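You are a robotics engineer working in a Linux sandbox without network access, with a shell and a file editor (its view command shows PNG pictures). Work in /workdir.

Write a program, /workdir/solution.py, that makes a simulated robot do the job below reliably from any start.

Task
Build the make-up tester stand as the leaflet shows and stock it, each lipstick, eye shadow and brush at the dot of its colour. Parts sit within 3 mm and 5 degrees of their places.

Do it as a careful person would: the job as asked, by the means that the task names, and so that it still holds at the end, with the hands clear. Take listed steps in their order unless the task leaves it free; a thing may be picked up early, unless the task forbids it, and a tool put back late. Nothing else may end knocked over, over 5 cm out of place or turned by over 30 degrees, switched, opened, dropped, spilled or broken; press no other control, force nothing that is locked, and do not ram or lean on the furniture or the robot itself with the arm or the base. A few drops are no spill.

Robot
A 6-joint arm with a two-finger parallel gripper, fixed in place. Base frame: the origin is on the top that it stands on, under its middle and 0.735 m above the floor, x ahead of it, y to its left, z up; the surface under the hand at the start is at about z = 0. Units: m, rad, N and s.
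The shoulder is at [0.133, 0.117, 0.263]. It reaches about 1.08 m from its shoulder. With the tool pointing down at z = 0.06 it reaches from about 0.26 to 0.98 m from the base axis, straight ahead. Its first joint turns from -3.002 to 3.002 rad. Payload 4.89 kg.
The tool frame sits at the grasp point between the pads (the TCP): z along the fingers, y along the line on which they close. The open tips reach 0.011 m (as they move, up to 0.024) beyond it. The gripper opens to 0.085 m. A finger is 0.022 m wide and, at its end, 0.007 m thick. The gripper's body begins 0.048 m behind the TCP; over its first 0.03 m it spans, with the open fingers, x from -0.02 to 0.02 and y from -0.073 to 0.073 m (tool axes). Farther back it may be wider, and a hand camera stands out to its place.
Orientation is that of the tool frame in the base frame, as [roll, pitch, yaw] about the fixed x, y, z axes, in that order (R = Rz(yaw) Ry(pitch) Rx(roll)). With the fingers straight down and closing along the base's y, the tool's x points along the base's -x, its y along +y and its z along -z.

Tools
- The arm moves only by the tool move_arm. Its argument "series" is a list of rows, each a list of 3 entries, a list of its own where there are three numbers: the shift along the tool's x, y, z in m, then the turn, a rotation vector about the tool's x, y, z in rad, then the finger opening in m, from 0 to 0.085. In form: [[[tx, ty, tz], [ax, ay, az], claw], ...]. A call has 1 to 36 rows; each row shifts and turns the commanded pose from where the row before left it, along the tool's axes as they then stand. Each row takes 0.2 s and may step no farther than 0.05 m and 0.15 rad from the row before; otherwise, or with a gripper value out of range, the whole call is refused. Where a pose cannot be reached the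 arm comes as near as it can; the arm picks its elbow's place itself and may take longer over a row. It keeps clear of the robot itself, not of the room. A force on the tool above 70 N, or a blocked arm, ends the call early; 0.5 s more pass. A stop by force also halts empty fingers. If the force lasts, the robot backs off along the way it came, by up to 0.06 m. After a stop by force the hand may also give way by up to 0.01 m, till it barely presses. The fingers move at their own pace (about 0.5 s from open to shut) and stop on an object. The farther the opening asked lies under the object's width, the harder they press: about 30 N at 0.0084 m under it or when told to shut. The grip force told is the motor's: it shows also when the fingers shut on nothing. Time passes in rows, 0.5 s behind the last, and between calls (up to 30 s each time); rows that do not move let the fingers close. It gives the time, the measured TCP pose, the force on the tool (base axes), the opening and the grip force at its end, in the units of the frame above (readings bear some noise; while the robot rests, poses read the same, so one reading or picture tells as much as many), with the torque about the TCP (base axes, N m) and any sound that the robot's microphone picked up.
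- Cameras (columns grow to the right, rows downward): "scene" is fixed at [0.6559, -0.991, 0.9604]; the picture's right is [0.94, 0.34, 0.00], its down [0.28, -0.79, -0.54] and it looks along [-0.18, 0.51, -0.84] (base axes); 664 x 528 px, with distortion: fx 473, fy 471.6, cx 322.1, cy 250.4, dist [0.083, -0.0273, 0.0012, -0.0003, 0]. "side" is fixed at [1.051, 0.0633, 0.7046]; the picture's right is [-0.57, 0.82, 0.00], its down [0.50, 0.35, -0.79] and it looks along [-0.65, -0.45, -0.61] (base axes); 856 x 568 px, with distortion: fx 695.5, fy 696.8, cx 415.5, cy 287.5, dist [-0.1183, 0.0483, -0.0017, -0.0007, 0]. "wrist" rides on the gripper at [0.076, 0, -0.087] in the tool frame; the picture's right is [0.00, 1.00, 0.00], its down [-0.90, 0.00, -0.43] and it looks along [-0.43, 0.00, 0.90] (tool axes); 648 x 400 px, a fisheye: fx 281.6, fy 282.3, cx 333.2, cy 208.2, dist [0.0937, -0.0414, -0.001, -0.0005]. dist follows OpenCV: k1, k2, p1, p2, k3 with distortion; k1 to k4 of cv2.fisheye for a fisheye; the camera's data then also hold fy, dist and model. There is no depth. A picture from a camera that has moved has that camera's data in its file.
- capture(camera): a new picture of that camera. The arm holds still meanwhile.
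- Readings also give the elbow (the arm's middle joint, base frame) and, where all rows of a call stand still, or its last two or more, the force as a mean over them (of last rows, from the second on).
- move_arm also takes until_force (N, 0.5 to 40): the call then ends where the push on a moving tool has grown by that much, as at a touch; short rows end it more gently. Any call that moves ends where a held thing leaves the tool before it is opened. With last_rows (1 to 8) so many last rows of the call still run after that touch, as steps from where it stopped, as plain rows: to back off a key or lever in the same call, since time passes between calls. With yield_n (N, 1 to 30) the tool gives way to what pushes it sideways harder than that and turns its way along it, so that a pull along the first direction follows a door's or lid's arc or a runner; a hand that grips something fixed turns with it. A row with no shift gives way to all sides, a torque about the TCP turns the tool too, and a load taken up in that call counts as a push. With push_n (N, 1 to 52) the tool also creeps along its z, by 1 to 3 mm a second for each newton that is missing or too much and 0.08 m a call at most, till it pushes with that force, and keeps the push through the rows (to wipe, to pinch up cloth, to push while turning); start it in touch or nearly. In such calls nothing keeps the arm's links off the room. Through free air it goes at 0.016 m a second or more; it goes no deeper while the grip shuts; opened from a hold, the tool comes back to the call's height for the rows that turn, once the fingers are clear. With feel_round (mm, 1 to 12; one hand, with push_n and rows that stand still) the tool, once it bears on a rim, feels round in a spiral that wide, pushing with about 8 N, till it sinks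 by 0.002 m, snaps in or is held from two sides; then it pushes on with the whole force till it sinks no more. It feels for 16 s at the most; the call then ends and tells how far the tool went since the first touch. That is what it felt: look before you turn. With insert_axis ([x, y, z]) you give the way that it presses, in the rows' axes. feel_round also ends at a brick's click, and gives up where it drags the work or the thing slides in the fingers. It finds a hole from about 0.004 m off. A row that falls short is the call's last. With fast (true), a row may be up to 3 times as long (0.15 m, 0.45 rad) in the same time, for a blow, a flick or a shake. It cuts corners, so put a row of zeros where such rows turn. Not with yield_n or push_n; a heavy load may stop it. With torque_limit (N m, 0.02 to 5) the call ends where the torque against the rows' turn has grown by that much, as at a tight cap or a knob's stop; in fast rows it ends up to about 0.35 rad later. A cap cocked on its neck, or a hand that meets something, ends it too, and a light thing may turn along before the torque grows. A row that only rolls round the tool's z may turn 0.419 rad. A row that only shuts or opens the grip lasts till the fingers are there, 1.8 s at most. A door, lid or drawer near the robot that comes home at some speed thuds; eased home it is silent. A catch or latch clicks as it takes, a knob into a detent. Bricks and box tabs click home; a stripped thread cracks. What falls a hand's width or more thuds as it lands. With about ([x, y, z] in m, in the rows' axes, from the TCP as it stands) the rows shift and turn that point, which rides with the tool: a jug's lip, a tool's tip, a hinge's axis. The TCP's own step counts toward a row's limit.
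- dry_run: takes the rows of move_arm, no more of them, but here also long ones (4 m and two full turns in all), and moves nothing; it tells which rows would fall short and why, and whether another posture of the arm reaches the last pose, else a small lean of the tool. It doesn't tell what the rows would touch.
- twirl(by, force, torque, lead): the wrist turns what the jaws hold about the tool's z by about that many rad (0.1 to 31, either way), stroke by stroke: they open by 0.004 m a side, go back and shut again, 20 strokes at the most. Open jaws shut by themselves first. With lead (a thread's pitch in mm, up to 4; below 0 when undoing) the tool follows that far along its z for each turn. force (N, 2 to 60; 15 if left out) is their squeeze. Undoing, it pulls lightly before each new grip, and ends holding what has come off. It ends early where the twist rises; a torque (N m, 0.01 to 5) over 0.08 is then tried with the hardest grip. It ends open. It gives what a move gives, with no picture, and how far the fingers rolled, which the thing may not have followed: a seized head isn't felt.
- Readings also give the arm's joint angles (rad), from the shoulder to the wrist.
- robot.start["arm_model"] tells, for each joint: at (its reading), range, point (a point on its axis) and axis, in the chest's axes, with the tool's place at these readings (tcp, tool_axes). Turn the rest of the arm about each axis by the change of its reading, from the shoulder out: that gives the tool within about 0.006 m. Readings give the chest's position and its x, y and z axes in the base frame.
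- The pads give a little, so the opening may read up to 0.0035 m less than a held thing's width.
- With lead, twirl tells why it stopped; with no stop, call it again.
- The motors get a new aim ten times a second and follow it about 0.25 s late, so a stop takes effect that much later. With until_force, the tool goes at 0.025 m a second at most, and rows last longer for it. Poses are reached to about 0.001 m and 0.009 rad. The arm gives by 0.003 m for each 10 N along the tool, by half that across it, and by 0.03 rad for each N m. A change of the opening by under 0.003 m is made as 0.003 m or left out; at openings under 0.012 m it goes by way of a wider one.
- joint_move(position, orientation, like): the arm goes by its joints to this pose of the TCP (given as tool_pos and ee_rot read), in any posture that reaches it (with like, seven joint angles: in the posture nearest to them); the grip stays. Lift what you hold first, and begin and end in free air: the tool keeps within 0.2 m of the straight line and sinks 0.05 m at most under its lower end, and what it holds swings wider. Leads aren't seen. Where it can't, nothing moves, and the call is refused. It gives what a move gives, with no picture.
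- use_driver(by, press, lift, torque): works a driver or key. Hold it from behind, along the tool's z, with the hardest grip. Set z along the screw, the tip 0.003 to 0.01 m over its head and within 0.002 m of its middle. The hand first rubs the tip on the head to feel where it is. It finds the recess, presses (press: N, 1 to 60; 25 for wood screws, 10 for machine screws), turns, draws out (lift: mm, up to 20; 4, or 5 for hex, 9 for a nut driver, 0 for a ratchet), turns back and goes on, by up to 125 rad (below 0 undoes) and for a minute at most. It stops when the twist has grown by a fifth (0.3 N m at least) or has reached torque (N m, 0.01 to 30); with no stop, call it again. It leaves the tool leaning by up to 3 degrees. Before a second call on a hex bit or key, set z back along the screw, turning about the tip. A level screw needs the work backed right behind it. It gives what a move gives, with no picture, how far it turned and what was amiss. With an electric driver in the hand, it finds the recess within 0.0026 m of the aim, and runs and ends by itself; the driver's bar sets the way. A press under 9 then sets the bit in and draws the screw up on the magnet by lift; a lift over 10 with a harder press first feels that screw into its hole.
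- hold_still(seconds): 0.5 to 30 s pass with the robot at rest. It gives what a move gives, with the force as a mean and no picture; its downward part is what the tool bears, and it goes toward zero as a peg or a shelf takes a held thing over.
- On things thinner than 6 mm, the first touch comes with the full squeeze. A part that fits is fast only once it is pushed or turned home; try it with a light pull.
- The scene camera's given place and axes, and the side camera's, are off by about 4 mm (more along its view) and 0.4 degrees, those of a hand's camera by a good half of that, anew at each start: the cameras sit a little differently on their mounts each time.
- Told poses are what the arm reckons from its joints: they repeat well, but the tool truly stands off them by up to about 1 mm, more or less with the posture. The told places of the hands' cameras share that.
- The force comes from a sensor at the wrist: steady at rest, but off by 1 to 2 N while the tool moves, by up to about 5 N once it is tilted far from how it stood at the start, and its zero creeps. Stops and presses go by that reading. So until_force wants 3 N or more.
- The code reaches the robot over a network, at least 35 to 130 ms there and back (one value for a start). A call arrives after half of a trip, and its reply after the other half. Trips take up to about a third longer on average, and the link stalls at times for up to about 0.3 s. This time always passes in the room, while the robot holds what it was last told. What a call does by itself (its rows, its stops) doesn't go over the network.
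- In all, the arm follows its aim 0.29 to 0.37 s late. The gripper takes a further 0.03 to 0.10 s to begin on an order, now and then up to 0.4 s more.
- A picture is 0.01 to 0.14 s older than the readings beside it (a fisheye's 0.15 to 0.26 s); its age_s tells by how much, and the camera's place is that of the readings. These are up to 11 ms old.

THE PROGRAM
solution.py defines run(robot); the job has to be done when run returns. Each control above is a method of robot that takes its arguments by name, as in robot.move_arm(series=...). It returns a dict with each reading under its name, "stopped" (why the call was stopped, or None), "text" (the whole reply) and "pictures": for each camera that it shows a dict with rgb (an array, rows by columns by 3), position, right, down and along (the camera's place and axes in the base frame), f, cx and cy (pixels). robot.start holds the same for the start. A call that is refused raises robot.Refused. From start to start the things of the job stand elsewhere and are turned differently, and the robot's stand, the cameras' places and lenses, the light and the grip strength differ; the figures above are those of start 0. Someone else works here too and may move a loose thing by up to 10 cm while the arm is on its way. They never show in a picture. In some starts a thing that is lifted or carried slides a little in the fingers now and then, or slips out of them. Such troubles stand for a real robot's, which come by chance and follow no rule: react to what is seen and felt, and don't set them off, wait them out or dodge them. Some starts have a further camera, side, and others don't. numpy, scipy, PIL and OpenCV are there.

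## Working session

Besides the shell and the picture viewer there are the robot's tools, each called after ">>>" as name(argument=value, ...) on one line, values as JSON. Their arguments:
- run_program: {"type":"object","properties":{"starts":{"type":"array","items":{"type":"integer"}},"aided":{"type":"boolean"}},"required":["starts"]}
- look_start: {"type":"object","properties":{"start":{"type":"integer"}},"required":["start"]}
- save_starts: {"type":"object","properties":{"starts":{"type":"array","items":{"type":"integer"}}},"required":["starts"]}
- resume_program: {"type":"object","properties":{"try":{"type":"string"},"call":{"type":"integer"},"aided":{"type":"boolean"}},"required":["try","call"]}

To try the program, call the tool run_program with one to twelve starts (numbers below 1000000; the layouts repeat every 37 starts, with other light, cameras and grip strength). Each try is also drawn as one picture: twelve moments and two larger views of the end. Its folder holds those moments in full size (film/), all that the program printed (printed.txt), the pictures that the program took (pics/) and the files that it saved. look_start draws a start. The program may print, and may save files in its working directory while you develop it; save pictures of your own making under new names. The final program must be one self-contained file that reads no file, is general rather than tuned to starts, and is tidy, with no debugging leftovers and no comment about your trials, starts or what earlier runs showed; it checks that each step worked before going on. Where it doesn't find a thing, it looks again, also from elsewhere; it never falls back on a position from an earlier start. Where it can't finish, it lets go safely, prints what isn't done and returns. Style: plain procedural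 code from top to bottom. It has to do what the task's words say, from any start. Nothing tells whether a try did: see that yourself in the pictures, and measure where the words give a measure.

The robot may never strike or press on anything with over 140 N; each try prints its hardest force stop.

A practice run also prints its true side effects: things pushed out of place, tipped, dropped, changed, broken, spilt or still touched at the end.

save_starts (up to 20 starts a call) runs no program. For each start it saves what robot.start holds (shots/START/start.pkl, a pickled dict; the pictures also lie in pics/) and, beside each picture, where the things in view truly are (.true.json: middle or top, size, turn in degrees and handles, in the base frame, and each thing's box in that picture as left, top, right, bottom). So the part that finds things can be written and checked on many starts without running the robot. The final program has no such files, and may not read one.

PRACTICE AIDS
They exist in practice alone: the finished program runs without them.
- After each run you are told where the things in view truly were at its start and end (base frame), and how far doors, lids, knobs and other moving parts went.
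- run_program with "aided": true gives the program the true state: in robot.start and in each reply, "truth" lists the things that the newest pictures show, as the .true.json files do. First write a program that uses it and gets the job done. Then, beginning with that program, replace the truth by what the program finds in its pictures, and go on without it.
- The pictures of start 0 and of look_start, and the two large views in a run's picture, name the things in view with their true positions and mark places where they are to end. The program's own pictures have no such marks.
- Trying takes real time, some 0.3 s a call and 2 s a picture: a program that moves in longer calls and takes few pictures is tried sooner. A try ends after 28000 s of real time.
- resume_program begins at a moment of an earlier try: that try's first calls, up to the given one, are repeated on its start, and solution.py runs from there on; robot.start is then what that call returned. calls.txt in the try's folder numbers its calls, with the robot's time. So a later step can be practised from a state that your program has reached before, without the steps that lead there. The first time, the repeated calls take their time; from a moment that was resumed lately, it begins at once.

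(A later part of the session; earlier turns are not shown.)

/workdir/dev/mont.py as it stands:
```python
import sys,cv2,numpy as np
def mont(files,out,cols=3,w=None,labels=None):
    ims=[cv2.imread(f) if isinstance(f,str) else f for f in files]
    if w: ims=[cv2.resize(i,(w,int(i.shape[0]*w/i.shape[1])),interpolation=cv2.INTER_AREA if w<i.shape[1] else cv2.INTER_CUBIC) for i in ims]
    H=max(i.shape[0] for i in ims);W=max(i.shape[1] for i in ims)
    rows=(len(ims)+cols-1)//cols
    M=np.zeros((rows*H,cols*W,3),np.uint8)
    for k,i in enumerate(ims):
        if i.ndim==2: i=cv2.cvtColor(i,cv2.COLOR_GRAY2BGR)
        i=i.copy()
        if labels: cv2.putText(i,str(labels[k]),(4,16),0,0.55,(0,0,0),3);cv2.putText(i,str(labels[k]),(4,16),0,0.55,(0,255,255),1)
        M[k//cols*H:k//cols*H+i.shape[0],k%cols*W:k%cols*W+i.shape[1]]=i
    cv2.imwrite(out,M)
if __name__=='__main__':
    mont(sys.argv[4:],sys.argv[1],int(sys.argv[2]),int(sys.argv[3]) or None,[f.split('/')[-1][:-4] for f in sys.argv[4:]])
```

```bash
cd /workdir; cat src/h_look.py src/k_leaflet.py src/y_start.py src/z_run.py
```

```text
# ------------------------------------------------------------------ knowing where things are

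def middle_of(thing, pose=None):
    return carried(thing.pose if pose is None else pose, thing.points.mean(0))


def screens_for(job, thing):
    """What may hide a thing's edges."""
    return obstacles(job, [thing] + thing.members)[1:]


def along_row(job, pose):
    """A post's pose turned along the row of holders that it shares with the brushes; None if it is not in that row."""
    ways = np.array([(part.pose - pose)[:3, 3] * (1, 1, 0) for part in loose_parts(job, pose[:3, 3], 0.23)
                     if part.kind == "brush" and is_upright(part.pose)])
    if len(ways) < 2 or not is_upright(pose):
        return None
    way = unit(ways[length(ways).argmax()])
    if length(np.cross(ways, way)).max() > 0.004:
        return None
    return upright(*pose[:3, 3], yaw_of(pose) + wrapped(np.arctan2(way[1], way[0]) - yaw_of(pose), np.pi))


def end_error(views, header, pose, screens):
    """How far the header lies from a pose along its length, by where its red ends in the pictures."""
    way, middle, shifts = pose[:3, 0], middle_of(header, pose), np.arange(-220, 221) * MM / 2
    half_height, votes = middle[2] - bottom_of(placed(pose, header.shape.blocks)), -0.1 * np.abs(shifts)
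    patch = np.array([way * x + np.cross(Z, way) * y for x in (-0.0015, 0, 0.0015) for y in (-0.005, 0, 0.005)])
    for view, out in product(views, (way, -way)):
        red, green, _ = np.moveaxis(view.image / 255, -1, 0)
        redness = np.clip((red - green) * green - np.median((red - green) * green), 0, 0.3)
        ends = middle + out * header.points[:, 0].max() + np.outer(shifts, way)
        ends += np.outer(np.sign((ends - view.pose[:3, 3]) @ out), Z * half_height)
        inside, outside = (sample(redness, project(view, ends[:, None] + patch + out * d)).mean(1)
                           for d in (-0.002, 0.002))
        step = (inside - outside) * (outside < 0.5 * inside)
        peaks = step * (step > 0.02) * (step == maximum_filter1d(step, 25)) * in_sight(view, ends, screens)
        votes += np.convolve(peaks, np.hanning(15), "same")
    return shifts[votes.argmax()]


def best_lengthwise(views, bar, fit, freedom, screens):
    """A level bar's fit, or a better one along its length: where the header ends, or the riser's holes repeat."""
    if bar.kind == "header":
        errors, needed = [end_error(views, bar, fit.pose, screens)], 0.9 * fit.count
    else:
        errors, needed = np.arange(-3, 4) * (RISER_HOLES[1] - RISER_HOLES[0]) * MM, 1.03 * fit.count
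    others = [fit_shape(views, bar.shape, fit.pose @ pose_of(X * error), freedom, (2, 2), screens)
              for error in errors if abs(error) > 0.002]
    return max([other for other in others if other.count > needed], key=lambda other: other.count, default=fit)


def slid_to_ends(views, mirror, pose, guess, screens):
    """The mirror's pose, slid along its length to where its ends show near a guess.

    Edge-on views are left out: what its upper edge reflects would pass for an end.
    """
    edges, shifts = mirror.shape.edges, np.arange(-50, 51) * MM / 2
    ends = SimpleNamespace(**{**vars(mirror.shape), "edges": edges[np.abs(edges[:, 3]) < 0.5]})
    pose, votes = pose @ pose_of(X * (inverse(pose) @ guess)[0, 3]), 1
    for view in [view for view in views if abs((inverse(pose) @ view.pose)[1, 3]) > 0.025]:
        places, _, along, normals = edge_points(view, ends, pose, screens)
        pixels = project(view, carried(pose, places) + shifts[:, None, None] * pose[:3, 0])
        votes += edge_votes(view, pixels, along, normals)
    return pose @ pose_of(X * shifts[(votes * (1 - 6 * np.abs(shifts))).argmax()])


def measure(job, views, thing, guess):
    """Fit a thing at rest to the pictures, near a rough guess."""
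    screens, pivot = screens_for(job, thing), thing.points.mean(0)
    lever = np.ptp(carried(guess, thing.points), axis=0)[:2].max() / 2 * (thing.period > 0 or not is_upright(guess))
    if thing.kind == "post" and along_row(job, guess) is not None:
        guess, lever = along_row(job, guess), 0
    yaws = np.arange(-5, 5) * np.pi / 10 if thing.kind == "post" and 0 < lever < 0.02 else [0]
    slides = (0, -0.012, 0.012) if thing.kind == "riser" and lever > 0.05 else [0]
    starts = [nudged(guess, np.r_[guess[:3, 0] * slide, 0, 0, yaw], np.eye(3), pivot)
              for yaw, slide in product(yaws, slides)]
    rough = max((best_nearby(views, thing.shape, start, screens, pivot, lever) for start in starts),
                key=lambda option: option[0])[1]
    lean = 0.04 if thing.lost else 0.015 if thing.kind in HOLDERS or not is_upright(rough) else 0.003
    rise, lean = (0.005, 0.012) if thing.seat is None else (0.003, lean) if len(views) > 1 else (2e-5, 2e-4)
    freedom = [0.008, 0.008, rise, lean, lean, 0.08 if lever else 1e-4]
    fit = fit_shape(views, thing.shape, rough, freedom, (4, 3, 2, 2), screens, pivot=pivot)
    if thing.kind == "mirror":
        slid = slid_to_ends(views, thing, fit.pose, guess, screens)
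        return fit_shape(views, thing.shape, slid, freedom, (2, 2), screens, pivot=pivot)
    return best_lengthwise(views, thing, fit, freedom, screens) if thing.kind in BARS and lever > 0.05 else fit


def overlaps(job, thing, pose):
    others = blocks_of([] if thing.members else standing(job, [thing]))
    return clearance(placed([pose], thing.shape.blocks), others)[0] < -0.005


def settle(job, thing, pose):
    """Note where a thing is. The base takes along what is built on it; a tall part off the base has a holder."""
    if thing.period == np.pi and thing.last is not None and pose[:3, 0] @ thing.last[:3, 0] < -0.7:
        pose = pose @ upright(0, 0, 0, np.pi) if pose[:3, 2] @ thing.last[:3, 2] > 0.7 else pose
    if thing is job.base:
        pose = upright(*pose[:2, 3], 0, yaw_of(pose))
        for part in [part for part in job.parts if part.done]:
            part.pose = pose @ inverse(thing.last) @ part.pose
    if thing.kind in HOLDERS and is_upright(pose) and not (thing.done or thing.lost):
        thing.holder = placed(pose, HOLDERS[thing.kind])
    thing.pose = thing.last = pose


def guesses(job, views, thing, middle, radius, fallen):
    """The poses near a place at which the pictures may show a thing, with their scores."""
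    if not thing.looks:
        return plate_candidates(views, thing, middle, radius) if len(views) > 1 and not fallen else []
    screens = screens_for(job, thing)
    if thing.lost:
        rests, decks = thing.rests * (not fallen), blocks_of([job.base])
    else:
        rests, decks = thing.rests[1:] if fallen else thing.rests[:1], NOTHING
    return [guess for rest in rests for guise in guises(thing, rest)
            for guess in candidates(views, guise, rest, middle, radius, screens, decks)]


def propped(thing, pose):
    """A pose; for a post or brush that has fallen, those near it in which one end may rest on something."""
    if not thing.lost or thing.kind not in HOLDERS or is_upright(pose):
        return [pose]
    way, ground = pose[:3, 2], bottom_of(placed(pose, thing.shape.blocks))
    poses = [pose_of(pose[:3, 3] + way * slide, turn(np.cross(Z, way) * pitch) @ pose[:3, :3])
             for pitch, slide in product(np.arange(-3, 4) / 10, (0, -0.015, 0.015))]
    return [shifted(pose, Z * (ground - bottom_of(placed(pose, thing.shape.blocks)))) for pose in poses]


def twins(a, b):
    """Whether two things differ in their colours at most."""
    return a is b or a.kind == b.kind != "brush"


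def colour_costs(shades, things, power):
    """How far the tones seen at some places are from each thing's, if the light makes all paler or darker alike."""
    wanted = tones(paled([[look.colour for look in painted(thing)] for thing in things], power))
    errors = (np.array(shades)[:, None] - wanted) * (1, 1, 0.4)
    return np.nansum(errors ** 2, (2, 3)) + 0.2 * abs(np.log(power)) / len(shades)


def sort_by_colour(things):
    """Deal out the places of the lipsticks, and those of the eye shadows, so that the colours agree best in all."""
    for kind in ("lipstick", "shadow"):
        group = [thing for thing in things if thing.kind == kind]
        found = [(thing.pose, thing.shades) for thing in group if thing.pose is not None]
        if found:
            tables = [colour_costs([shades for _, shades in found], group, power) for power in (0.7, 1, 1.35, 1.8)]
            costs = min(tables, key=lambda table: table[linear_sum_assignment(table)].sum())
            note("costs", kind, np.array(costs))
            for thing in group:
                thing.pose = thing.shades = None
            for i, j in zip(*linear_sum_assignment(costs)):
                group[j].pose, group[j].shades = found[i]
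                group[j].last = group[j].pose


def is_sunken(thing, pose):
    return thing.seat is not None and bottom_of(placed(pose, thing.shape.blocks)) < -0.0035


def is_convincing(thing, fit, proof):
    """Whether edges and colours show a thing well enough. That a part lies fallen takes more, unless it was lost."""
    if thing.seat is None:
        return fit.support > 0.25 and fit.share > 0.34 and proof > 0.4 * (0.7 - fit.share)
    share = 0.44 if is_upright(fit.pose) else 0.5 if thing.lost else 0.62
    colours = 0.25 if is_upright(fit.pose) or not thing.lost else np.interp(fit.share, (0.55, 0.75), (0.25, 0.08))
    return fit.support > 0.25 and fit.share > share and proof > colours and not is_sunken(thing, fit.pose)


def find_things(job, views, things, middle, radius):
    """Look for some things near a place, first upright and then fallen; those that are found get their poses."""
    missing = [thing for thing in things if thing.pose is None]
    for fallen in (False, True) if views else ():
        sightings = []
        for thing in [thing for thing in missing if thing.pose is None]:
            screens = screens_for(job, thing)
            for score, guess in guesses(job, views, thing, middle, radius, fallen):
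                if score > 0.12 and not overlaps(job, thing, guess):
                    fit = max((measure(job, views, thing, pose) for pose in propped(thing, guess)),
                              key=lambda option: option.count)
                    proof = colour_proof(views, thing, fit.pose, screens)
                    note("sight", thing.name, middle_of(thing, fit.pose), fit.pose[2, 2], score, proof, fit.share, fit.support)
                    if is_convincing(thing, fit, proof):
                        sightings.append((fit.support * fit.share * proof, thing, fit.pose))
        for _, seen, pose in sorted(sightings, key=lambda sighting: -sighting[0]):
            thing = next((t for t in [seen] + missing if t.pose is None and twins(t, seen)), None)
            if thing is not None and not overlaps(job, thing, pose):
                settle(job, thing, pose)
                shown = tones_shown(views, thing, pose, screens_for(job, thing))
                thing.shades = np.array([np.median(t, 0) if len(t) else np.full(3, np.nan) for t in shown])
    sort_by_colour(missing)


def find_again(job, views, thing, radius):
    """Look for a thing near where it was; if it is not found, it keeps its former pose."""
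    former, thing.pose = thing.pose, None
    find_things(job, views, [thing], middle_of(thing, former), radius)
    thing.pose = former if thing.pose is None else thing.pose


def confirm(job, views, thing):
    """Measure a thing where it should be; says whether the pictures show it there."""
    fit = measure(job, views, thing, thing.pose)
    proof = colour_proof(views, thing, fit.pose, screens_for(job, thing))
    note("confirm", thing.name, (fit.pose - thing.pose)[:3, 3] * 1000, proof, fit.share, fit.support)
    colours = proof > 0.05 or thing.lost and fit.share > 0.6 and not is_upright(fit.pose)
    if fit.share + 0.25 * proof < 0.45 or fit.support < 0.08 or not colours or is_sunken(thing, fit.pose):
        return False
    settle(job, thing, fit.pose)
    return True


def find_right_side(job, bar):
    """Look at a bar from its sides, and turn its pose about its length until its holes are where they show."""
    views, centre, ground = [], bar.shape.blocks[0, :3], bottom_of(blocks_of([bar]))
    for normal in [way for way in np.vstack([bar.pose[:3, 1:3].T, -bar.pose[:3, 1:3].T]) if way[2] > -0.5]:
        view = view_from_above(job, middle_of(bar), 0.24, side=normal + 0.8 * Z)
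        views += [view] * (view is not None)
    poses = [nudged(bar.pose, np.r_[0, 0, 0, bar.pose[:3, 0] * i * np.pi / 2], np.eye(3), centre) for i in range(4)]
    fits = [measure(job, views, bar, shifted(pose, Z * (ground - bottom_of(placed(pose, bar.shape.blocks)))))
            for pose in poses]
    note("side", *[np.r_[f.pose[2, :3], f.count, f.share] for f in fits])
    settle(job, bar, max(fits, key=lambda fit: fit.count * fit.share).pose)


def loose_parts(job, place, radius):
    return [part for part in standing(job, [job.base, job.leaflet])
            if not part.done and length((middle_of(part) - place)[:2]) < radius]


def look_over(job, place):
    """Look afresh at all the parts that stand round a place, and for those that are missing."""
    views = views_of(job, place, 0.34, 3)
    doubted = [part for part in loose_parts(job, place, 0.22) if not confirm(job, views, part)]
    for part in doubted:
        part.pose = None
    find_things(job, views, job.parts, place, 0.24)
    for part in doubted:
        part.pose = part.last if part.pose is None else part.pose


def check_neighbours(job, views, part):
    """Look for those loose parts near a part that no longer show where they were."""
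    for other in [other for other in loose_parts(job, middle_of(part), 0.2) if other is not part]:
        if colour_proof(views, other, other.pose, screens_for(job, other)) < 0.15:
            if measure(job, views, other, other.pose).share < 0.45:
                find_again(job, views, other, 0.13)
                note("neighbour", other.name, other.pose[:3, 3])


def fixed_views(job):
    """A picture from each fixed camera that this start has."""
    names = [name for name in job.robot.start["pictures"] if name != "wrist"]
    return [make_view(job.robot.capture(camera=name)["pictures"][name]) for name in names]


def hints(job, parts):
    """Where the fixed cameras may show some parts: rows of a part, a place and a weight."""
    joints, rows = np.delete(job.reading["joint angles"], 2), []
    arm = np.vstack([arm_blocks([joints])[0], placed(job.hand, hand_blocks(job.gap))])
    for view, part in product(fixed_views(job), [part for part in parts if part.looks]):
        screens = np.vstack([arm, screens_for(job, part)])
        for rest in part.rests[:2]:
            for score, pose in candidates([view], part, rest, (0.4, 0), 0.95, screens, count=2):
                place = middle_of(part, pose)
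                weight = score * np.exp(-(length(place - job.base.pose[:3, 3]) / 0.7) ** 4)
                rows += [(part, place * (1, 1, 0), weight)] * bool(weight > 0.15 and not overlaps(job, part, pose))
    return rows


def find_from_afar(job, thing):
    """Find a large thing with the fixed cameras; failing that, again with the hand elsewhere and with its camera."""
    for swing in (None, 0, 0.5, -0.9, -0.5):
        if swing is not None:
            swing_high(job, swing)
        for view in fixed_views(job) + ([] if swing is None else [snapshot(job)]):
            find_things(job, [view], [thing], (0.4, 0), 0.95)
            if thing.pose is not None:
                return
    raise RuntimeError(f"the {thing.name} was not found")


def calibrate(job):
    """Measure how the hand camera sits on its mount, from views of the base with the hand turned both ways."""
    base, matches, heading = job.base, [], None
    stations = [(0, -0.05, 0.30), (0, 0.05, 0.21), (np.pi, 0.05, 0.21), (np.pi, -0.05, 0.30)]
    for _ in range(12):
        spin, along, distance = stations[len(matches)]
        if not matches:
            swing = np.arctan2(base.pose[1, 3], base.pose[0, 3])
            heading = swing + np.pi / 2
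        view = view_from_above(job, carried(base.pose, X * along), distance, heading=heading + spin)
        last, base.pose = base.pose, None
        find_things(job, [view] * (view is not None), [base], last[:3, 3], 0.2)
        if base.pose is None:
            find_from_afar(job, base)
            matches = []
        elif matches and apart(last, base.pose)[0] > 0.02:
            matches = []
        else:
            seen = measure(job, [view], base, base.pose).pose
            matches.append(match_edges(view, base.shape, seen, NOTHING, 2))
        if len(matches) == len(stations):
            break
    else:
        raise RuntimeError("the hand camera could not be measured")

    def errors(x):
        for match in matches:
            match.view.pose = match.view.told @ pose_of(x[:3], turn(x[3:6]))
        pose = upright(x[6], x[7], 0, x[8])
        misses = [edge_errors(match, pose) * np.sqrt(match.weights) for match in matches]
        return np.concatenate(misses + [x[:3] / 0.006, x[3:6] / 0.012])

    rough = least_squares(errors, np.r_[np.zeros(6), base.pose[:2, 3], yaw_of(base.pose)], x_scale=0.001).x
    x = least_squares(errors, rough, loss="cauchy", f_scale=0.4, x_scale=0.001).x
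    job.mount = pose_of(x[:3], turn(x[3:6]))
    settle(job, base, upright(x[6], x[7], 0, x[8]))
    note("mount", x[:3] * 1000, np.degrees(x[3:6]), np.median(np.abs(errors(x))), np.percentile(np.abs(errors(x)), 90))


def is_in_working_area(job, place):
    x, y, _ = carried(inverse(job.table), place)
    return abs(x) < 0.6 and -0.45 < y < 0.14 and length(place[:2]) > 0.2


def likeliest_place(rows, visited):
    """The middle of the weightiest cluster of hints that have not been visited, or None."""
    rows = [row for row in rows if row[0].pose is None and all(length(row[1] - place) > 0.13 for place in visited)]
    if not rows:
        return None
    places, weights = np.array([row[1] for row in rows]), np.array([row[2] for row in rows]) ** 3
    near = length(places[:, None] - places) < 0.2
    cluster = near[(near @ weights).argmax()]
    return weights[cluster] @ places[cluster] / weights[cluster].sum()


def survey(job, parts):
    """Find some parts with the hand camera: where the fixed cameras hint at them, and then all over the table."""
    grid = carried(job.table, [(x, y, 0) for x in np.linspace(-0.45, 0.45, 5) for y in (-0.28, -0.05)])
    for patience in (4, 14):
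        missing, visited, middle = [part for part in parts if part.pose is None], [], job.base.pose[:3, 3]
        rows = hints(job, missing) if missing else []
        rows += [(part, middle_of(part, part.last) * (1, 1, 0), 2) for part in missing if part.last is not None]
        rows += [(part, place, 0.01 / (0.2 + length(place - middle))) for part in missing for place in grid]
        rows = [row for row in rows if is_in_working_area(job, row[1])]
        while len(visited) < patience and likeliest_place(rows, visited) is not None:
            visited.append(likeliest_place(rows, visited))
            note("visit", visited[-1])
            look_over(job, visited[-1])
        for part in parts:
            part.lost |= part.pose is None
    sort_by_colour(parts)


# ------------------------------------------------------------------ the leaflet

def in_shoulders_way(job, pose, margin=0.025, swings=np.arange(-2.4, 1.1, 0.1)):
    sweep = arm_blocks([(swing, 0, 1, 1, 1, 0) for swing in swings])[:, :2]
    return clearance(sweep, placed(pose, job.leaflet.shape.blocks)).min() < margin


def rise_over_leaflet(job):
    """Lift the hand, and swing the arm on until its shoulder is clear of the leaflet's corner."""
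    pose, swing = job.leaflet.pose, job.reading["joint angles"][0]
    free = [angle for angle in np.arange(0, 1.6, 0.1) if not in_shoulders_way(job, pose, swings=[swing + angle])]
    job.leaflet.pose = None
    swing_high(job, min(free, default=0))
    job.leaflet.pose = pose


def look_at_leaflet(job):
    """Measure the leaflet with the hand camera; returns the views."""
    leaflet = job.leaflet
    for _ in range(3):
        views, last, leaflet.pose = views_of(job, carried(leaflet.pose, (0.1, 0, 0.12)), 0.4), leaflet.pose, None
        find_things(job, views, [leaflet], middle_of(leaflet, last), 0.3)
        if leaflet.pose is not None:
            return views
        find_from_afar(job, leaflet)
    return []


def slide_leaflet(job, choose_target):
    """Take the leaflet by its upper edge and move it, just off the table, to the pose that a function picks."""
    leaflet = job.leaflet
    for _ in range(4):
        views = look_at_leaflet(job)
        target = choose_target(job, views)
        if target is None or apart(target, leaflet.pose)[0] < 0.012:
            return
        plan = plan_carry(job, leaflet, target, 0)
        if plan is None:
            return
        grip, goal = leaflet.pose @ plan.tool, target @ plan.tool
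        away, opening = stand_off(leaflet, leaflet.pose, grip), 0.03
        job.gap = opening
        if not travel(job, backed(grip, away)):
            leaflet.failed_grips.append(plan.grip)
            continue
        if not move(job, [grip], until_force=5):
            move(job, gap=0, rest=4)
            note("leaflet gap", job.reading["finger_gap"], job.reading["wrist_force"])
            if job.reading["finger_gap"] > 0.0004:
                goal = shifted(job.hand, goal[:3, 3] - grip[:3, 3])
                move(job, [shifted(job.hand, Z * 0.006), shifted(goal, Z * 0.006)], step=0.012)
                note("carried", job.reading["stopped"], job.reading["wrist_force"], job.reading["finger_gap"])
                move(job, [shifted(job.hand, -Z * 0.006)], step=0.003, until_force=4)
                leaflet.pose = job.hand @ inverse(plan.tool)
        move(job, gap=opening, rest=3)
        move(job, [backed(job.hand, away)], step=0.02)


def place_aside(job, views):
    """The nearest free pose along the table at which the leaflet is out of the shoulder's sweep."""
    leaflet, pose = job.leaflet, job.leaflet.pose
    if not in_shoulders_way(job, pose, 0.018):
        return None
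    job.leaflet_home = pose if job.leaflet_home is None else job.leaflet_home
    along = pose[:3, 0] * np.sign(pose[:3, 0] @ (pose[:3, 3] - SHOULDER))
    back = unit(pose[:3, 1] * (1, 1, 0))
    small = [part for part in job.parts if part.kind in ("lipstick", "shadow") and part.pose is None]
    find_things(job, views[:1], small, pose[:3, 3] + 0.3 * along, 0.15)
    world, choices = np.vstack([ROBOT_STAND, blocks_of(standing(job, [leaflet]))]), []
    for slant in (0.45, 0.8, 1.2, 0.2):
        way = [shifted(pose, (along + slant * back) * d) for d in np.arange(0.02, 0.26, 0.01)]
        last = next((i for i, station in enumerate(way) if not in_shoulders_way(job, station)), len(way) - 1)
        free = clearance(placed(way[:last + 1], leaflet.shape.blocks), world, 0.025)
        choices.append((4 * min(free.min(), 0.008) + free[-1], way[last]))
    for part in small:
        part.pose = None
    return max(choices, key=lambda choice: choice[0])[1]


def place_back(job, _):
    """The free pose that is nearest to where the leaflet stood."""
    back = unit(job.leaflet_home[:3, 1] * (1, 1, 0))
    choices = [shifted(job.leaflet_home, back * d) for d in (0.012, 0.02, 0.03, 0.04)]
    free = clearance(placed(choices, job.leaflet.shape.blocks), blocks_of(standing(job, [job.leaflet])), 0.005)
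    return choices[free.argmax()]


# ------------------------------------------------------------------ the job

def start_job(robot):
    job = SimpleNamespace(robot=robot, gap=OPEN, mount=np.eye(4), load=None, hold=None,
                          leaflet=make_leaflet(), base=make_base(), parts=make_parts(),
                          table=None, leaflet_home=None, vacated=[])
    job.riser, job.posts = job.parts[0], [part for part in job.parts if part.kind == "post"]
    job.things = [job.leaflet, job.base] + job.parts
    note_reading(job, robot.start)
    job.camera = inverse(job.hand) @ make_view(robot.start["pictures"]["wrist"]).told
    return job


def prepare(job):
    """Find the large things, make room for the arm, measure the camera and find the parts."""
    find_from_afar(job, job.leaflet)
    job.table = upright(*job.leaflet.pose[:2, 3], 0, yaw_of(job.leaflet.pose))
    find_from_afar(job, job.base)
    rise_over_leaflet(job)
    note("leaflet afar", job.leaflet.pose[:3, 3])
    slide_leaflet(job, place_aside)
    note("leaflet", None if job.leaflet_home is None else job.leaflet_home[:3, 3], job.leaflet.pose[:3, 3])
    calibrate(job)
    survey(job, job.parts)


def order_cost(job, parts):
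    """How awkward the grips are if some parts are put in in this order."""
    poses, total = [part.pose for part in parts], 0
    for part in [part for part in parts if part.pose is not None]:
        plan = plan_carry(job, part, seat_of(job, part), depth_of(part))
        total += 100 if plan is None else plan.cost ** 2
        part.pose = seat_of(job, part)
    for part, pose in zip(parts, poses):
        part.pose = pose
    return total


def best_order(job, parts):
    """The order of the parts of one step in which they are least in each other's way."""
    return min(permutations(parts), key=lambda order: order_cost(job, order)) if 1 < len(parts) < 4 else parts


def build(job):
    """Do the leaflet's steps in their order, then look over the whole stand and mend what is amiss."""
    for _ in range(3):
        for _, step in groupby(job.parts, lambda part: part.kind):
            parts = list(step)
            for _ in range(2):
                for part in best_order(job, [part for part in parts if not part.done]):
                    note("=====", part.name)
                    put_in(job, part)
            if not all(part.done for part in parts):
                raise RuntimeError("a step of the leaflet could not be finished")
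        note("===== inspection")
        views = views_of(job, carried(job.base.pose, Z * 0.05), 0.33, 3)
        measure_hosts(job, views, job.riser)
        uppermost = [part for part in job.parts if part.kind not in ("riser", "post", "mirror")]
        if all([sits(job, views, part) or check_seat(job, part, views) for part in uppermost]):
            return


def tidy_up(job):
    """Set down what is still in the hand, return the leaflet and lift the hand clear."""
    if job.load is not None:
        set_down(job, job.load.last, job.reading["finger_gap"] + 0.012)
    if job.leaflet_home is not None:
        slide_leaflet(job, place_back)
    clear = raised(job.hand, max(0, 0.22 - lowest(job, job.hand)))
    if clear is not None:
        travel(job, clear)


def run(robot):
    job = start_job(robot)
    for steps in ((prepare, build), (tidy_up,)):
        try:
            for step in steps:
                step(job)
        except Exception as trouble:
            note("TRACE", __import__("traceback").format_exc())
            print("Stopped:", trouble)
    left = [part.name for part in job.parts if not part.done]
    unseen = [part.name for part in job.parts if part.done and not part.seen]
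    if left:
        print("Not done: " + ", ".join(left))
    if unseen:
        print("Felt to be home, but not seen there: " + ", ".join(unseen))
    if not left and not unseen:
        print("The stand is built and stocked.")
```

```bash
cd /workdir; cat dev/ends.py; python3 dev/ends.py 059 a 161 162 163 164 165 166 167 168 169 170; ls runs | tail -20; ls runs/059_start172; cat runs/059_start172/printed.txt
```

```text
"""usage: ends.py RUN start... : the stand in the last wrist pictures that show it and in the film's last frame"""
import sys,glob,json,re,numpy as np,cv2
sys.path.insert(0,'/workdir/dev')
from mont import mont
from dbg import picture,lib,truth
L=lib(); globals().update({k:v for k,v in L.items() if not k.startswith('__')}); ims=[];lab=[]
base=make_base()
for s in map(int,sys.argv[3:]):
    r=f'/workdir/runs/{sys.argv[1]}_start{s}'
    v=make_view(picture(r+'/pics/000_scene.png'))
    B=json.load(open('/workdir/dev/bases.json'))[str(s%37)]
    c=project(v,np.array([*B,.07]))
    f=sorted(glob.glob(r+'/film/*.png'))[-1]; im=cv2.imread(f); k=im.shape[1]/v.image.shape[1]
    x,y=np.int32(c*k)+300; w=int(95*k)
    im=cv2.copyMakeBorder(im,300,300,300,300,0)
    ims.append(cv2.resize(im[y-w:y+w,x-w:x+w],(320,320),interpolation=cv2.INTER_CUBIC)); lab.append(f'{s} end')
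    P=sorted(glob.glob(r+'/pics/*_wrist.png')); got=[]
    for f in P[::-1]:
        v=make_view(picture(f)); c=project(v,np.array([*B,.07]))
        if np.abs(c-(333,160)).max()<90:
            im=cv2.copyMakeBorder(cv2.imread(f),300,300,300,300,0); x,y=np.int32(np.ravel(c))+300
            got.append((im[y-160:y+160,x-160:x+160],f'{s} {f.split("/")[-1][:3]}'))
        if len(got)==2: break
    for im,l in got+[(np.zeros((320,320,3),np.uint8),'')]*(2-len(got)): ims.append(im); lab.append(l)
mont(ims,'/workdir/v/'+sys.argv[2]+'.png',6,None,lab)
051_start148
052_start154
053_start573
054_start586
055_start573
056_start586
057_start586
058_start586
059_start161
059_start162
059_start163
059_start164
059_start165
059_start166
059_start167
059_start168
059_start169
059_start170
059_start171
059_start172
calls.txt
film
film.png
pics
printed.txt
solution.py
The orange lipstick slipped out of the fingers.
The orange lipstick slipped out of the fingers.
Stopped: a step of the leaflet could not be finished
Not done: orange lipstick, blue eye shadow, teal eye shadow, green eye shadow, yellow eye shadow, grey eye shadow, left post, right post, mirror, header, eye brush, blush brush, bronzer brush
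```

```bash
cd /workdir; cat dev/exp4.py; echo ------; cat dev/exp5.py; echo ------; cat dev/exp8.py; echo -----; cat dev/hooks.py; echo ----; cat dev/data.py; cat /tmp/seq.py
```

```text
_run = run
def run(robot):
    try: _run(robot)
    finally: save()
------

def run(robot):
    """resume with the state of an earlier log"""
    D = pickle.load(open(f'/workdir/runs/{RESUME[0]}/log.pkl', 'rb'))
    robot.start['pictures'] = {}
    for c in ('wrist', 'scene', 'side'):
        try: robot.start['pictures'][c] = robot.capture(camera=c)['pictures'][c]
        except Exception as e: pass
    job = start_job(robot); job.mount = D['mount']
    log = [e for e in D['log'] if e['t'] <= RESUME[1]]; e = log[-1]
    for t in job.things:
        t.pose = t.last = e['poses'][t.name]; t.done = t.seen = t.name in e['done']
    for t in job.parts:
        t.holder = e['holders'][t.name]
        if t.done and t.kind not in HOLDERS:
            job.vacated.append(middle_of(t, [x['poses'][t.name] for x in log if t.name not in x['done'] and x['poses'][t.name] is not None][-1]))
    try:
        scenario(job, robot)
    finally: save()
------

_choose = choose_plan
def turn_to(job, g, rest):
    global choose_plan
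    def forced(job, part):
        m = middle_of(part); r = shifted(rest, -middle_of(part, rest) * (1, 1, 0))
        use = [(c, t, w) for c, t, w in grips(part) if access_to_take(job, part, t, w)]
        plans = [plan_carry(job, part, upright(*m[:2], 0.004, y) @ r, 0, use) for y in np.arange(0, 6.28, np.pi / 6)] if use else []
        plans = [p for p in plans if p]
        return min(plans, key=lambda p: p.cost) if plans else None
    choose_plan = forced; g.lost = True
    plan = come_near(job, g); ok = plan is not None and take(job, g, plan)
    if ok: set_down(job, plan.target @ plan.spin, plan.release)
    choose_plan = _choose
    return ok
def run(robot):
    job = start_job(robot)
    try:
        prepare(job)
        put_in(job, job.riser)
        for p in job.parts[1:7]: put_in(job, p)
        S = [p for p in job.parts if p.kind == 'shadow']
        for k, g in enumerate(S):
            note('===== FLIP', g.name)
            if g.pose is None: survey(job, [g])
            ok = turn_to(job, g, g.rests[2])
            if ok and k % 2 == 0: ok = turn_to(job, g, g.rests[1])
            was = None if g.pose is None else round(g.pose[2, 2]); g.pose = None; t0 = job.reading['t']
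            note('===== RECOVER', g.name)
            put_in(job, g); print(g.name, ok, was, g.done, g.seen, round(job.reading['t'] - t0))
        tidy_up(job)
    finally: save()
-----


import pickle, time as _time
LOG = []
def _r(x):
    if isinstance(x, np.ndarray): return np.round(x, 4).tolist()
    if isinstance(x, (float, np.floating)): return round(float(x), 4)
    return x
JOB = [None]
NOTES = open('notes.txt', 'w')
def note(*a):
    print(f"{JOB[0].reading['t']:6.1f}" if JOB[0] else '', *[_r(x) for x in a], file=NOTES, flush=True)
_snapshot, _start_job, _move = snapshot, start_job, move
def snapshot(job):
    v = _snapshot(job); import sys
    LOG.append(dict(tag=sys._getframe(1).f_code.co_name + '<' + sys._getframe(2).f_code.co_name, hand=job.hand, gap=job.reading["finger_gap"], place=v.told[:3, 3], held=v.load, drift=TRUTH[1] and np.round(np.array(apart(job.hand, hand_pose(TRUTH[1]))) * (1000, 57.3), 2), t=job.reading['t'], load=job.load and job.load.name, hold=job.hold,
                    poses={t.name: t.pose for t in job.things}, done=[t.name for t in job.parts if t.done], holders={t.name: t.holder for t in job.parts}))
    v.number = len(LOG) - 1; LOG[-1]['truth'] = T = TRUTH[0]
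    if T and job.load is not None:
        t = [x for x in (T.values() if isinstance(T, dict) else T) if isinstance(x, dict) and x.get('name') in (job.load.name, 'lipstick ' + job.load.name)] or ([T[n] for n in (job.load.name, 'lipstick ' + job.load.name) if n in T] if isinstance(T, dict) else [])
        if t: note('TRUE-hold', (np.array(t[0]['centre']) - carried(job.hand @ job.hold, (job.load.points.min(0) + job.load.points.max(0)) / 2)) * 1000 @ np.array([unit(np.cross(job.hand[:3, 1], Z)), job.hand[:3, 1], Z]).T, {k: v for k, v in t[0].items() if k in ('tilt', 'lean', 'up', 'tilt_deg')})
    return v
TRUTH = [None, None]
class Spy:
    def __init__(s, r): s.r = r
    def __getattr__(s, k): return getattr(s.r, k)
    def capture(s, **k):
        x = s.r.capture(**k); TRUTH[0] = x.get('truth'); TRUTH[1] = x if 'tool_pos' in x else None; return x
def start_job(robot):
    robot = Spy(robot)
    JOB[0] = _start_job(robot); return JOB[0]
def move(job, poses=(), *a, **k):
    stop = _move(job, poses, *a, **k)
    if stop and 'until_force' not in k and 'push_n' not in k: note('STOPPED', stop)
    elif len(poses) and not stop and 'push_n' not in k and apart(job.hand, poses[-1])[0] > 0.003: note('SHORT', apart(job.hand, poses[-1]), job.reading['joint angles'], job.reading['text'][:200].replace('\n', ' '))
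    return stop
def save():
    job = JOB[0]
    pickle.dump(dict(log=LOG, mount=job.mount, poses={t.name: t.pose for t in job.things}), open('log.pkl', 'wb'))
----
from dbg import *
import time,re
L=lib(); globals().update({k:v for k,v in L.items() if not k.startswith('__')})
def nt(*a): print(*[np.round(x,3) if isinstance(x,(np.ndarray,float,np.floating)) else x for x in a])
L['note']=lambda *a:None
from fake import Fake
S8=[0,1,7,12,4,3,9,24,33,5,15]
def load(run):
    s=int(run.split('start')[1]); D=pickle.load(open(f'/workdir/runs/{run}/log.pkl','rb'))
    P=sorted(glob.glob(f'/workdir/runs/{run}/pics/*_wrist.png'))[1:]
    job=start_job(Fake(s%37,L)); job.mount=D['mount']
    job.leaflet.pose=D['poses']['leaflet']; job.base.pose=D['poses']['base']
    assert not P or len(P)==len(D['log']),(len(P),len(D['log']))
    class Lazy(dict):
        def __missing__(s,i):
            e=D['log'][i]; p=picture(P[i]); p['position']=e.get('place',p['position']); ld=[t for t in job.things if t.name==e['load']]; s[i]=make_view(p,job.mount,placed(e['hand'],hand_blocks(e['gap'])[:-3]),e.get('held',placed(e['hand']@e['hold'],ld[0].shape.blocks) if ld else NOTHING)); s[i].file=P[i]; return s[i]
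    return job,D,Lazy()
def visits(run):
    job,D,V=load(run)
    N=[l for l in open(f'/workdir/runs/{run}/notes.txt') if ' visit ' in l]
    ts=[float(l.split()[0]) for l in N]+[1e9]; pl=[np.array(eval(l.split('visit')[1])) for l in N]
    return job,[(p,[V[i] for i,e in enumerate(D['log']) if a<e['t']<=b+0.05 and e['t']>a+0.1]) for p,a,b in zip(pl,ts,ts[1:])]
def tpose(T,name):
    n={'riser':'lipstick riser'}.get(name,name)
    if n not in T: return None
    t=T[n]; m=t.get('middle') or t.get('centre'); return np.array(m),t
if __name__=='__main__': print(list(truth(0).values())[1])
import sys,glob
run=sys.argv[1]
L=[l.split() for l in open(f'runs/{run}/calls.txt')]
P=sorted(glob.glob(f'runs/{run}/pics/*.png'))
P=[p.split('/')[-1][:-4] for p in P if not p.split('/')[-1].startswith('000')]
k=0;n=0;out=[]
for l in L:
    if l[3]=='capture':
        out.append(f'{"."*n}{P[k]}@{l[1]}'.replace('_wrist','')); k+=1;n=0
    else: n+=1
print(' '.join(out[int(sys.argv[2]):]))
```

View /workdir/v/a.png

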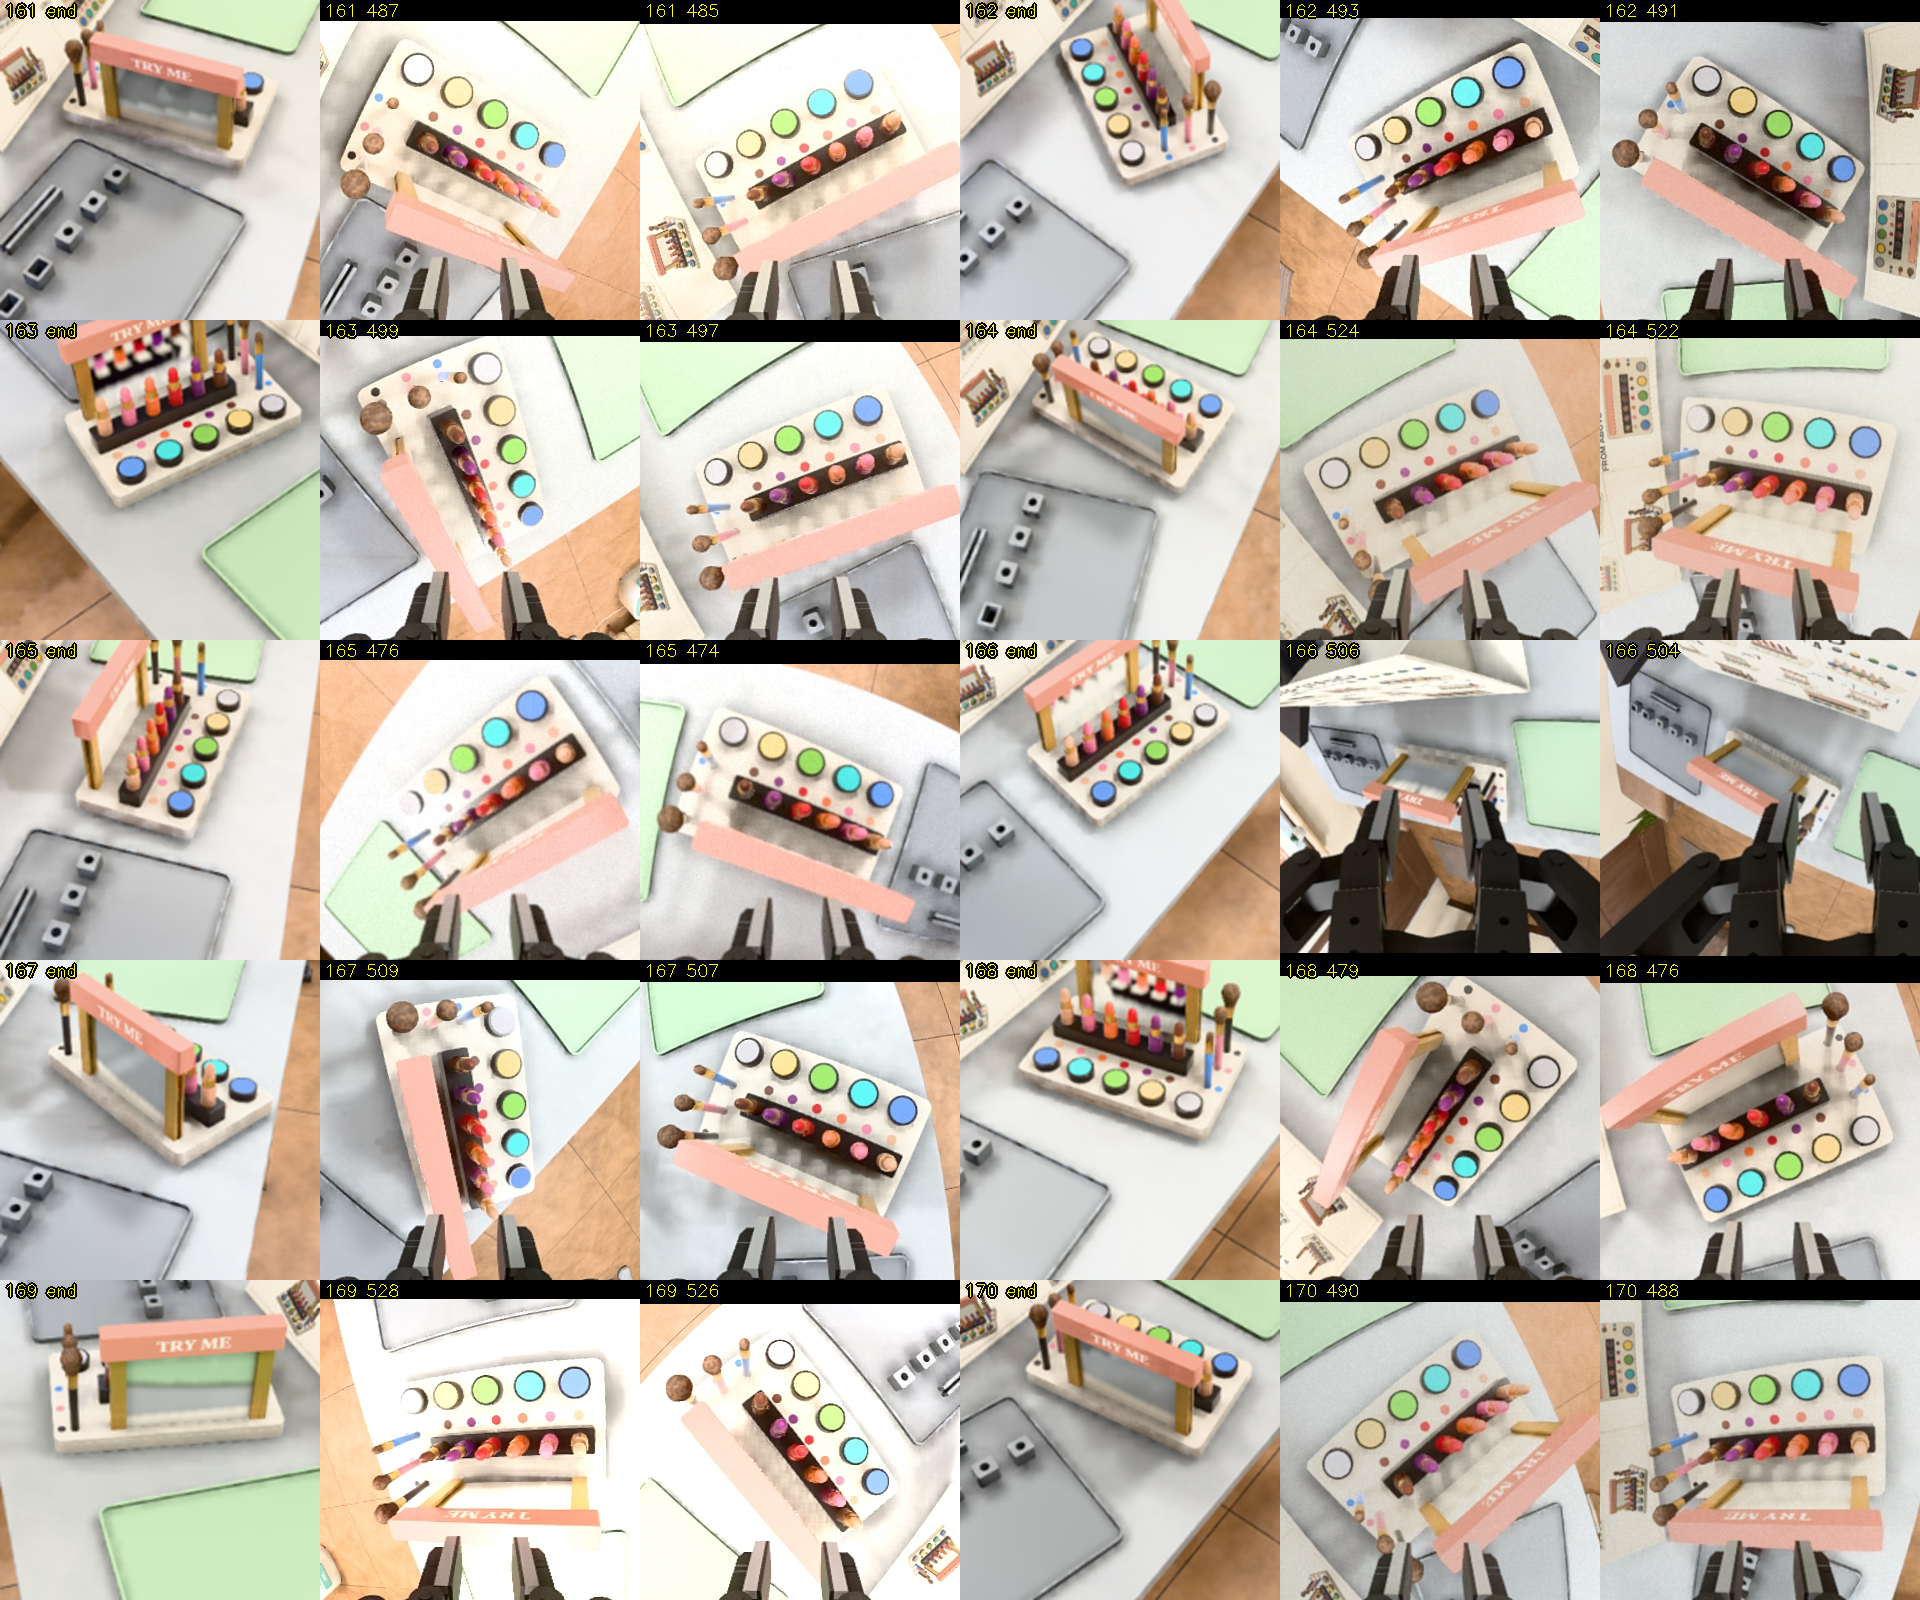

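```bash
cd /workdir; python3 /tmp/seq.py 059_start172 150; ls runs/059_start172/pics | tail -5; tail -5 runs/059_start172/calls.txt
```

```text
357_wrist.png
366_wrist.json
366_wrist.png
369_wrist.json
369_wrist.png
329 691.1 s move_arm
330 691.1 s capture
331 696.6 s move_arm
332 696.7 s capture
333 698.7 s move_arm
```

```bash
cd /workdir; python3 /tmp/seq.py 059_start172 60; grep -n " 38[0-9]\.\| 39[0-9]\.\| 37[0-9]\." runs/059_start172/calls.txt
```

```text
.185@354.1 .187@358.9 .190@362.8 .192@366.8 ........202@384.6 .204@388.2 205_scene@388.3 206_side@388.4 .208@393.1 .210@396.1 .212@400.1 213_scene@402.1 214_side@402.1 .216@408.5 .218@413.3 .220@416.5 221_scene@418.3 222_side@418.4 .224@422.6 .226@426.2 .228@429.4 229_scene@431.3 230_side@431.4 .232@435.5 .234@440.3 .236@443.4 .238@450.4 .240@453.7 ......248@470.5 ......256@480.9 .258@484.3 .260@488.1 .262@491.9 ......269@505.9 .....276@515.4 .278@518.8 .280@524.3 .282@528.5 ......290@543.5 .....296@553.0 .298@556.4 299_scene@556.6 300_side@556.7 .302@561.4 .304@566.2 .306@570.0 307_scene@571.7 308_side@571.8 .310@576.0 .312@579.0 .314@584.1 315_scene@586.0 316_side@586.1 .318@590.2 .320@593.3 .322@596.7 323_scene@598.6 324_side@598.7 .326@602.8 .328@605.7 .330@610.9 331_scene@613.0 332_side@613.1 .334@617.3 .336@620.6 .338@624.0 339_scene@625.9 340_side@626.0 .342@630.1 .344@633.1 .346@638.3 .348@642.3 .350@647.5 .352@650.9 .355@659.5 .357@663.2 ........366@691.1 .369@696.7
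164:164 371.9 s move_arm
165:165 373.2 s move_arm
166:166 374.9 s move_arm
167:167 376.8 s move_arm
168:168 380.7 s move_arm
169:169 382.0 s move_arm
170:170 384.5 s move_arm
171:171 384.6 s capture
172:172 388.1 s move_arm
173:173 388.2 s capture
174:174 388.3 s capture
175:175 388.4 s capture
176:176 393.0 s move_arm
177:177 393.1 s capture
178:178 396.0 s move_arm
179:179 396.1 s capture
```

```bash
cd /workdir; P=runs/059_start172/pics; python3 dev/mont.py v/a.png 3 0 $P/202_wrist.png $P/204_wrist.png $P/208_wrist.png $P/210_wrist.png $P/212_wrist.png $P/355_wrist.png $P/357_wrist.png $P/366_wrist.png $P/369_wrist.png
```

```text
(no output)
```

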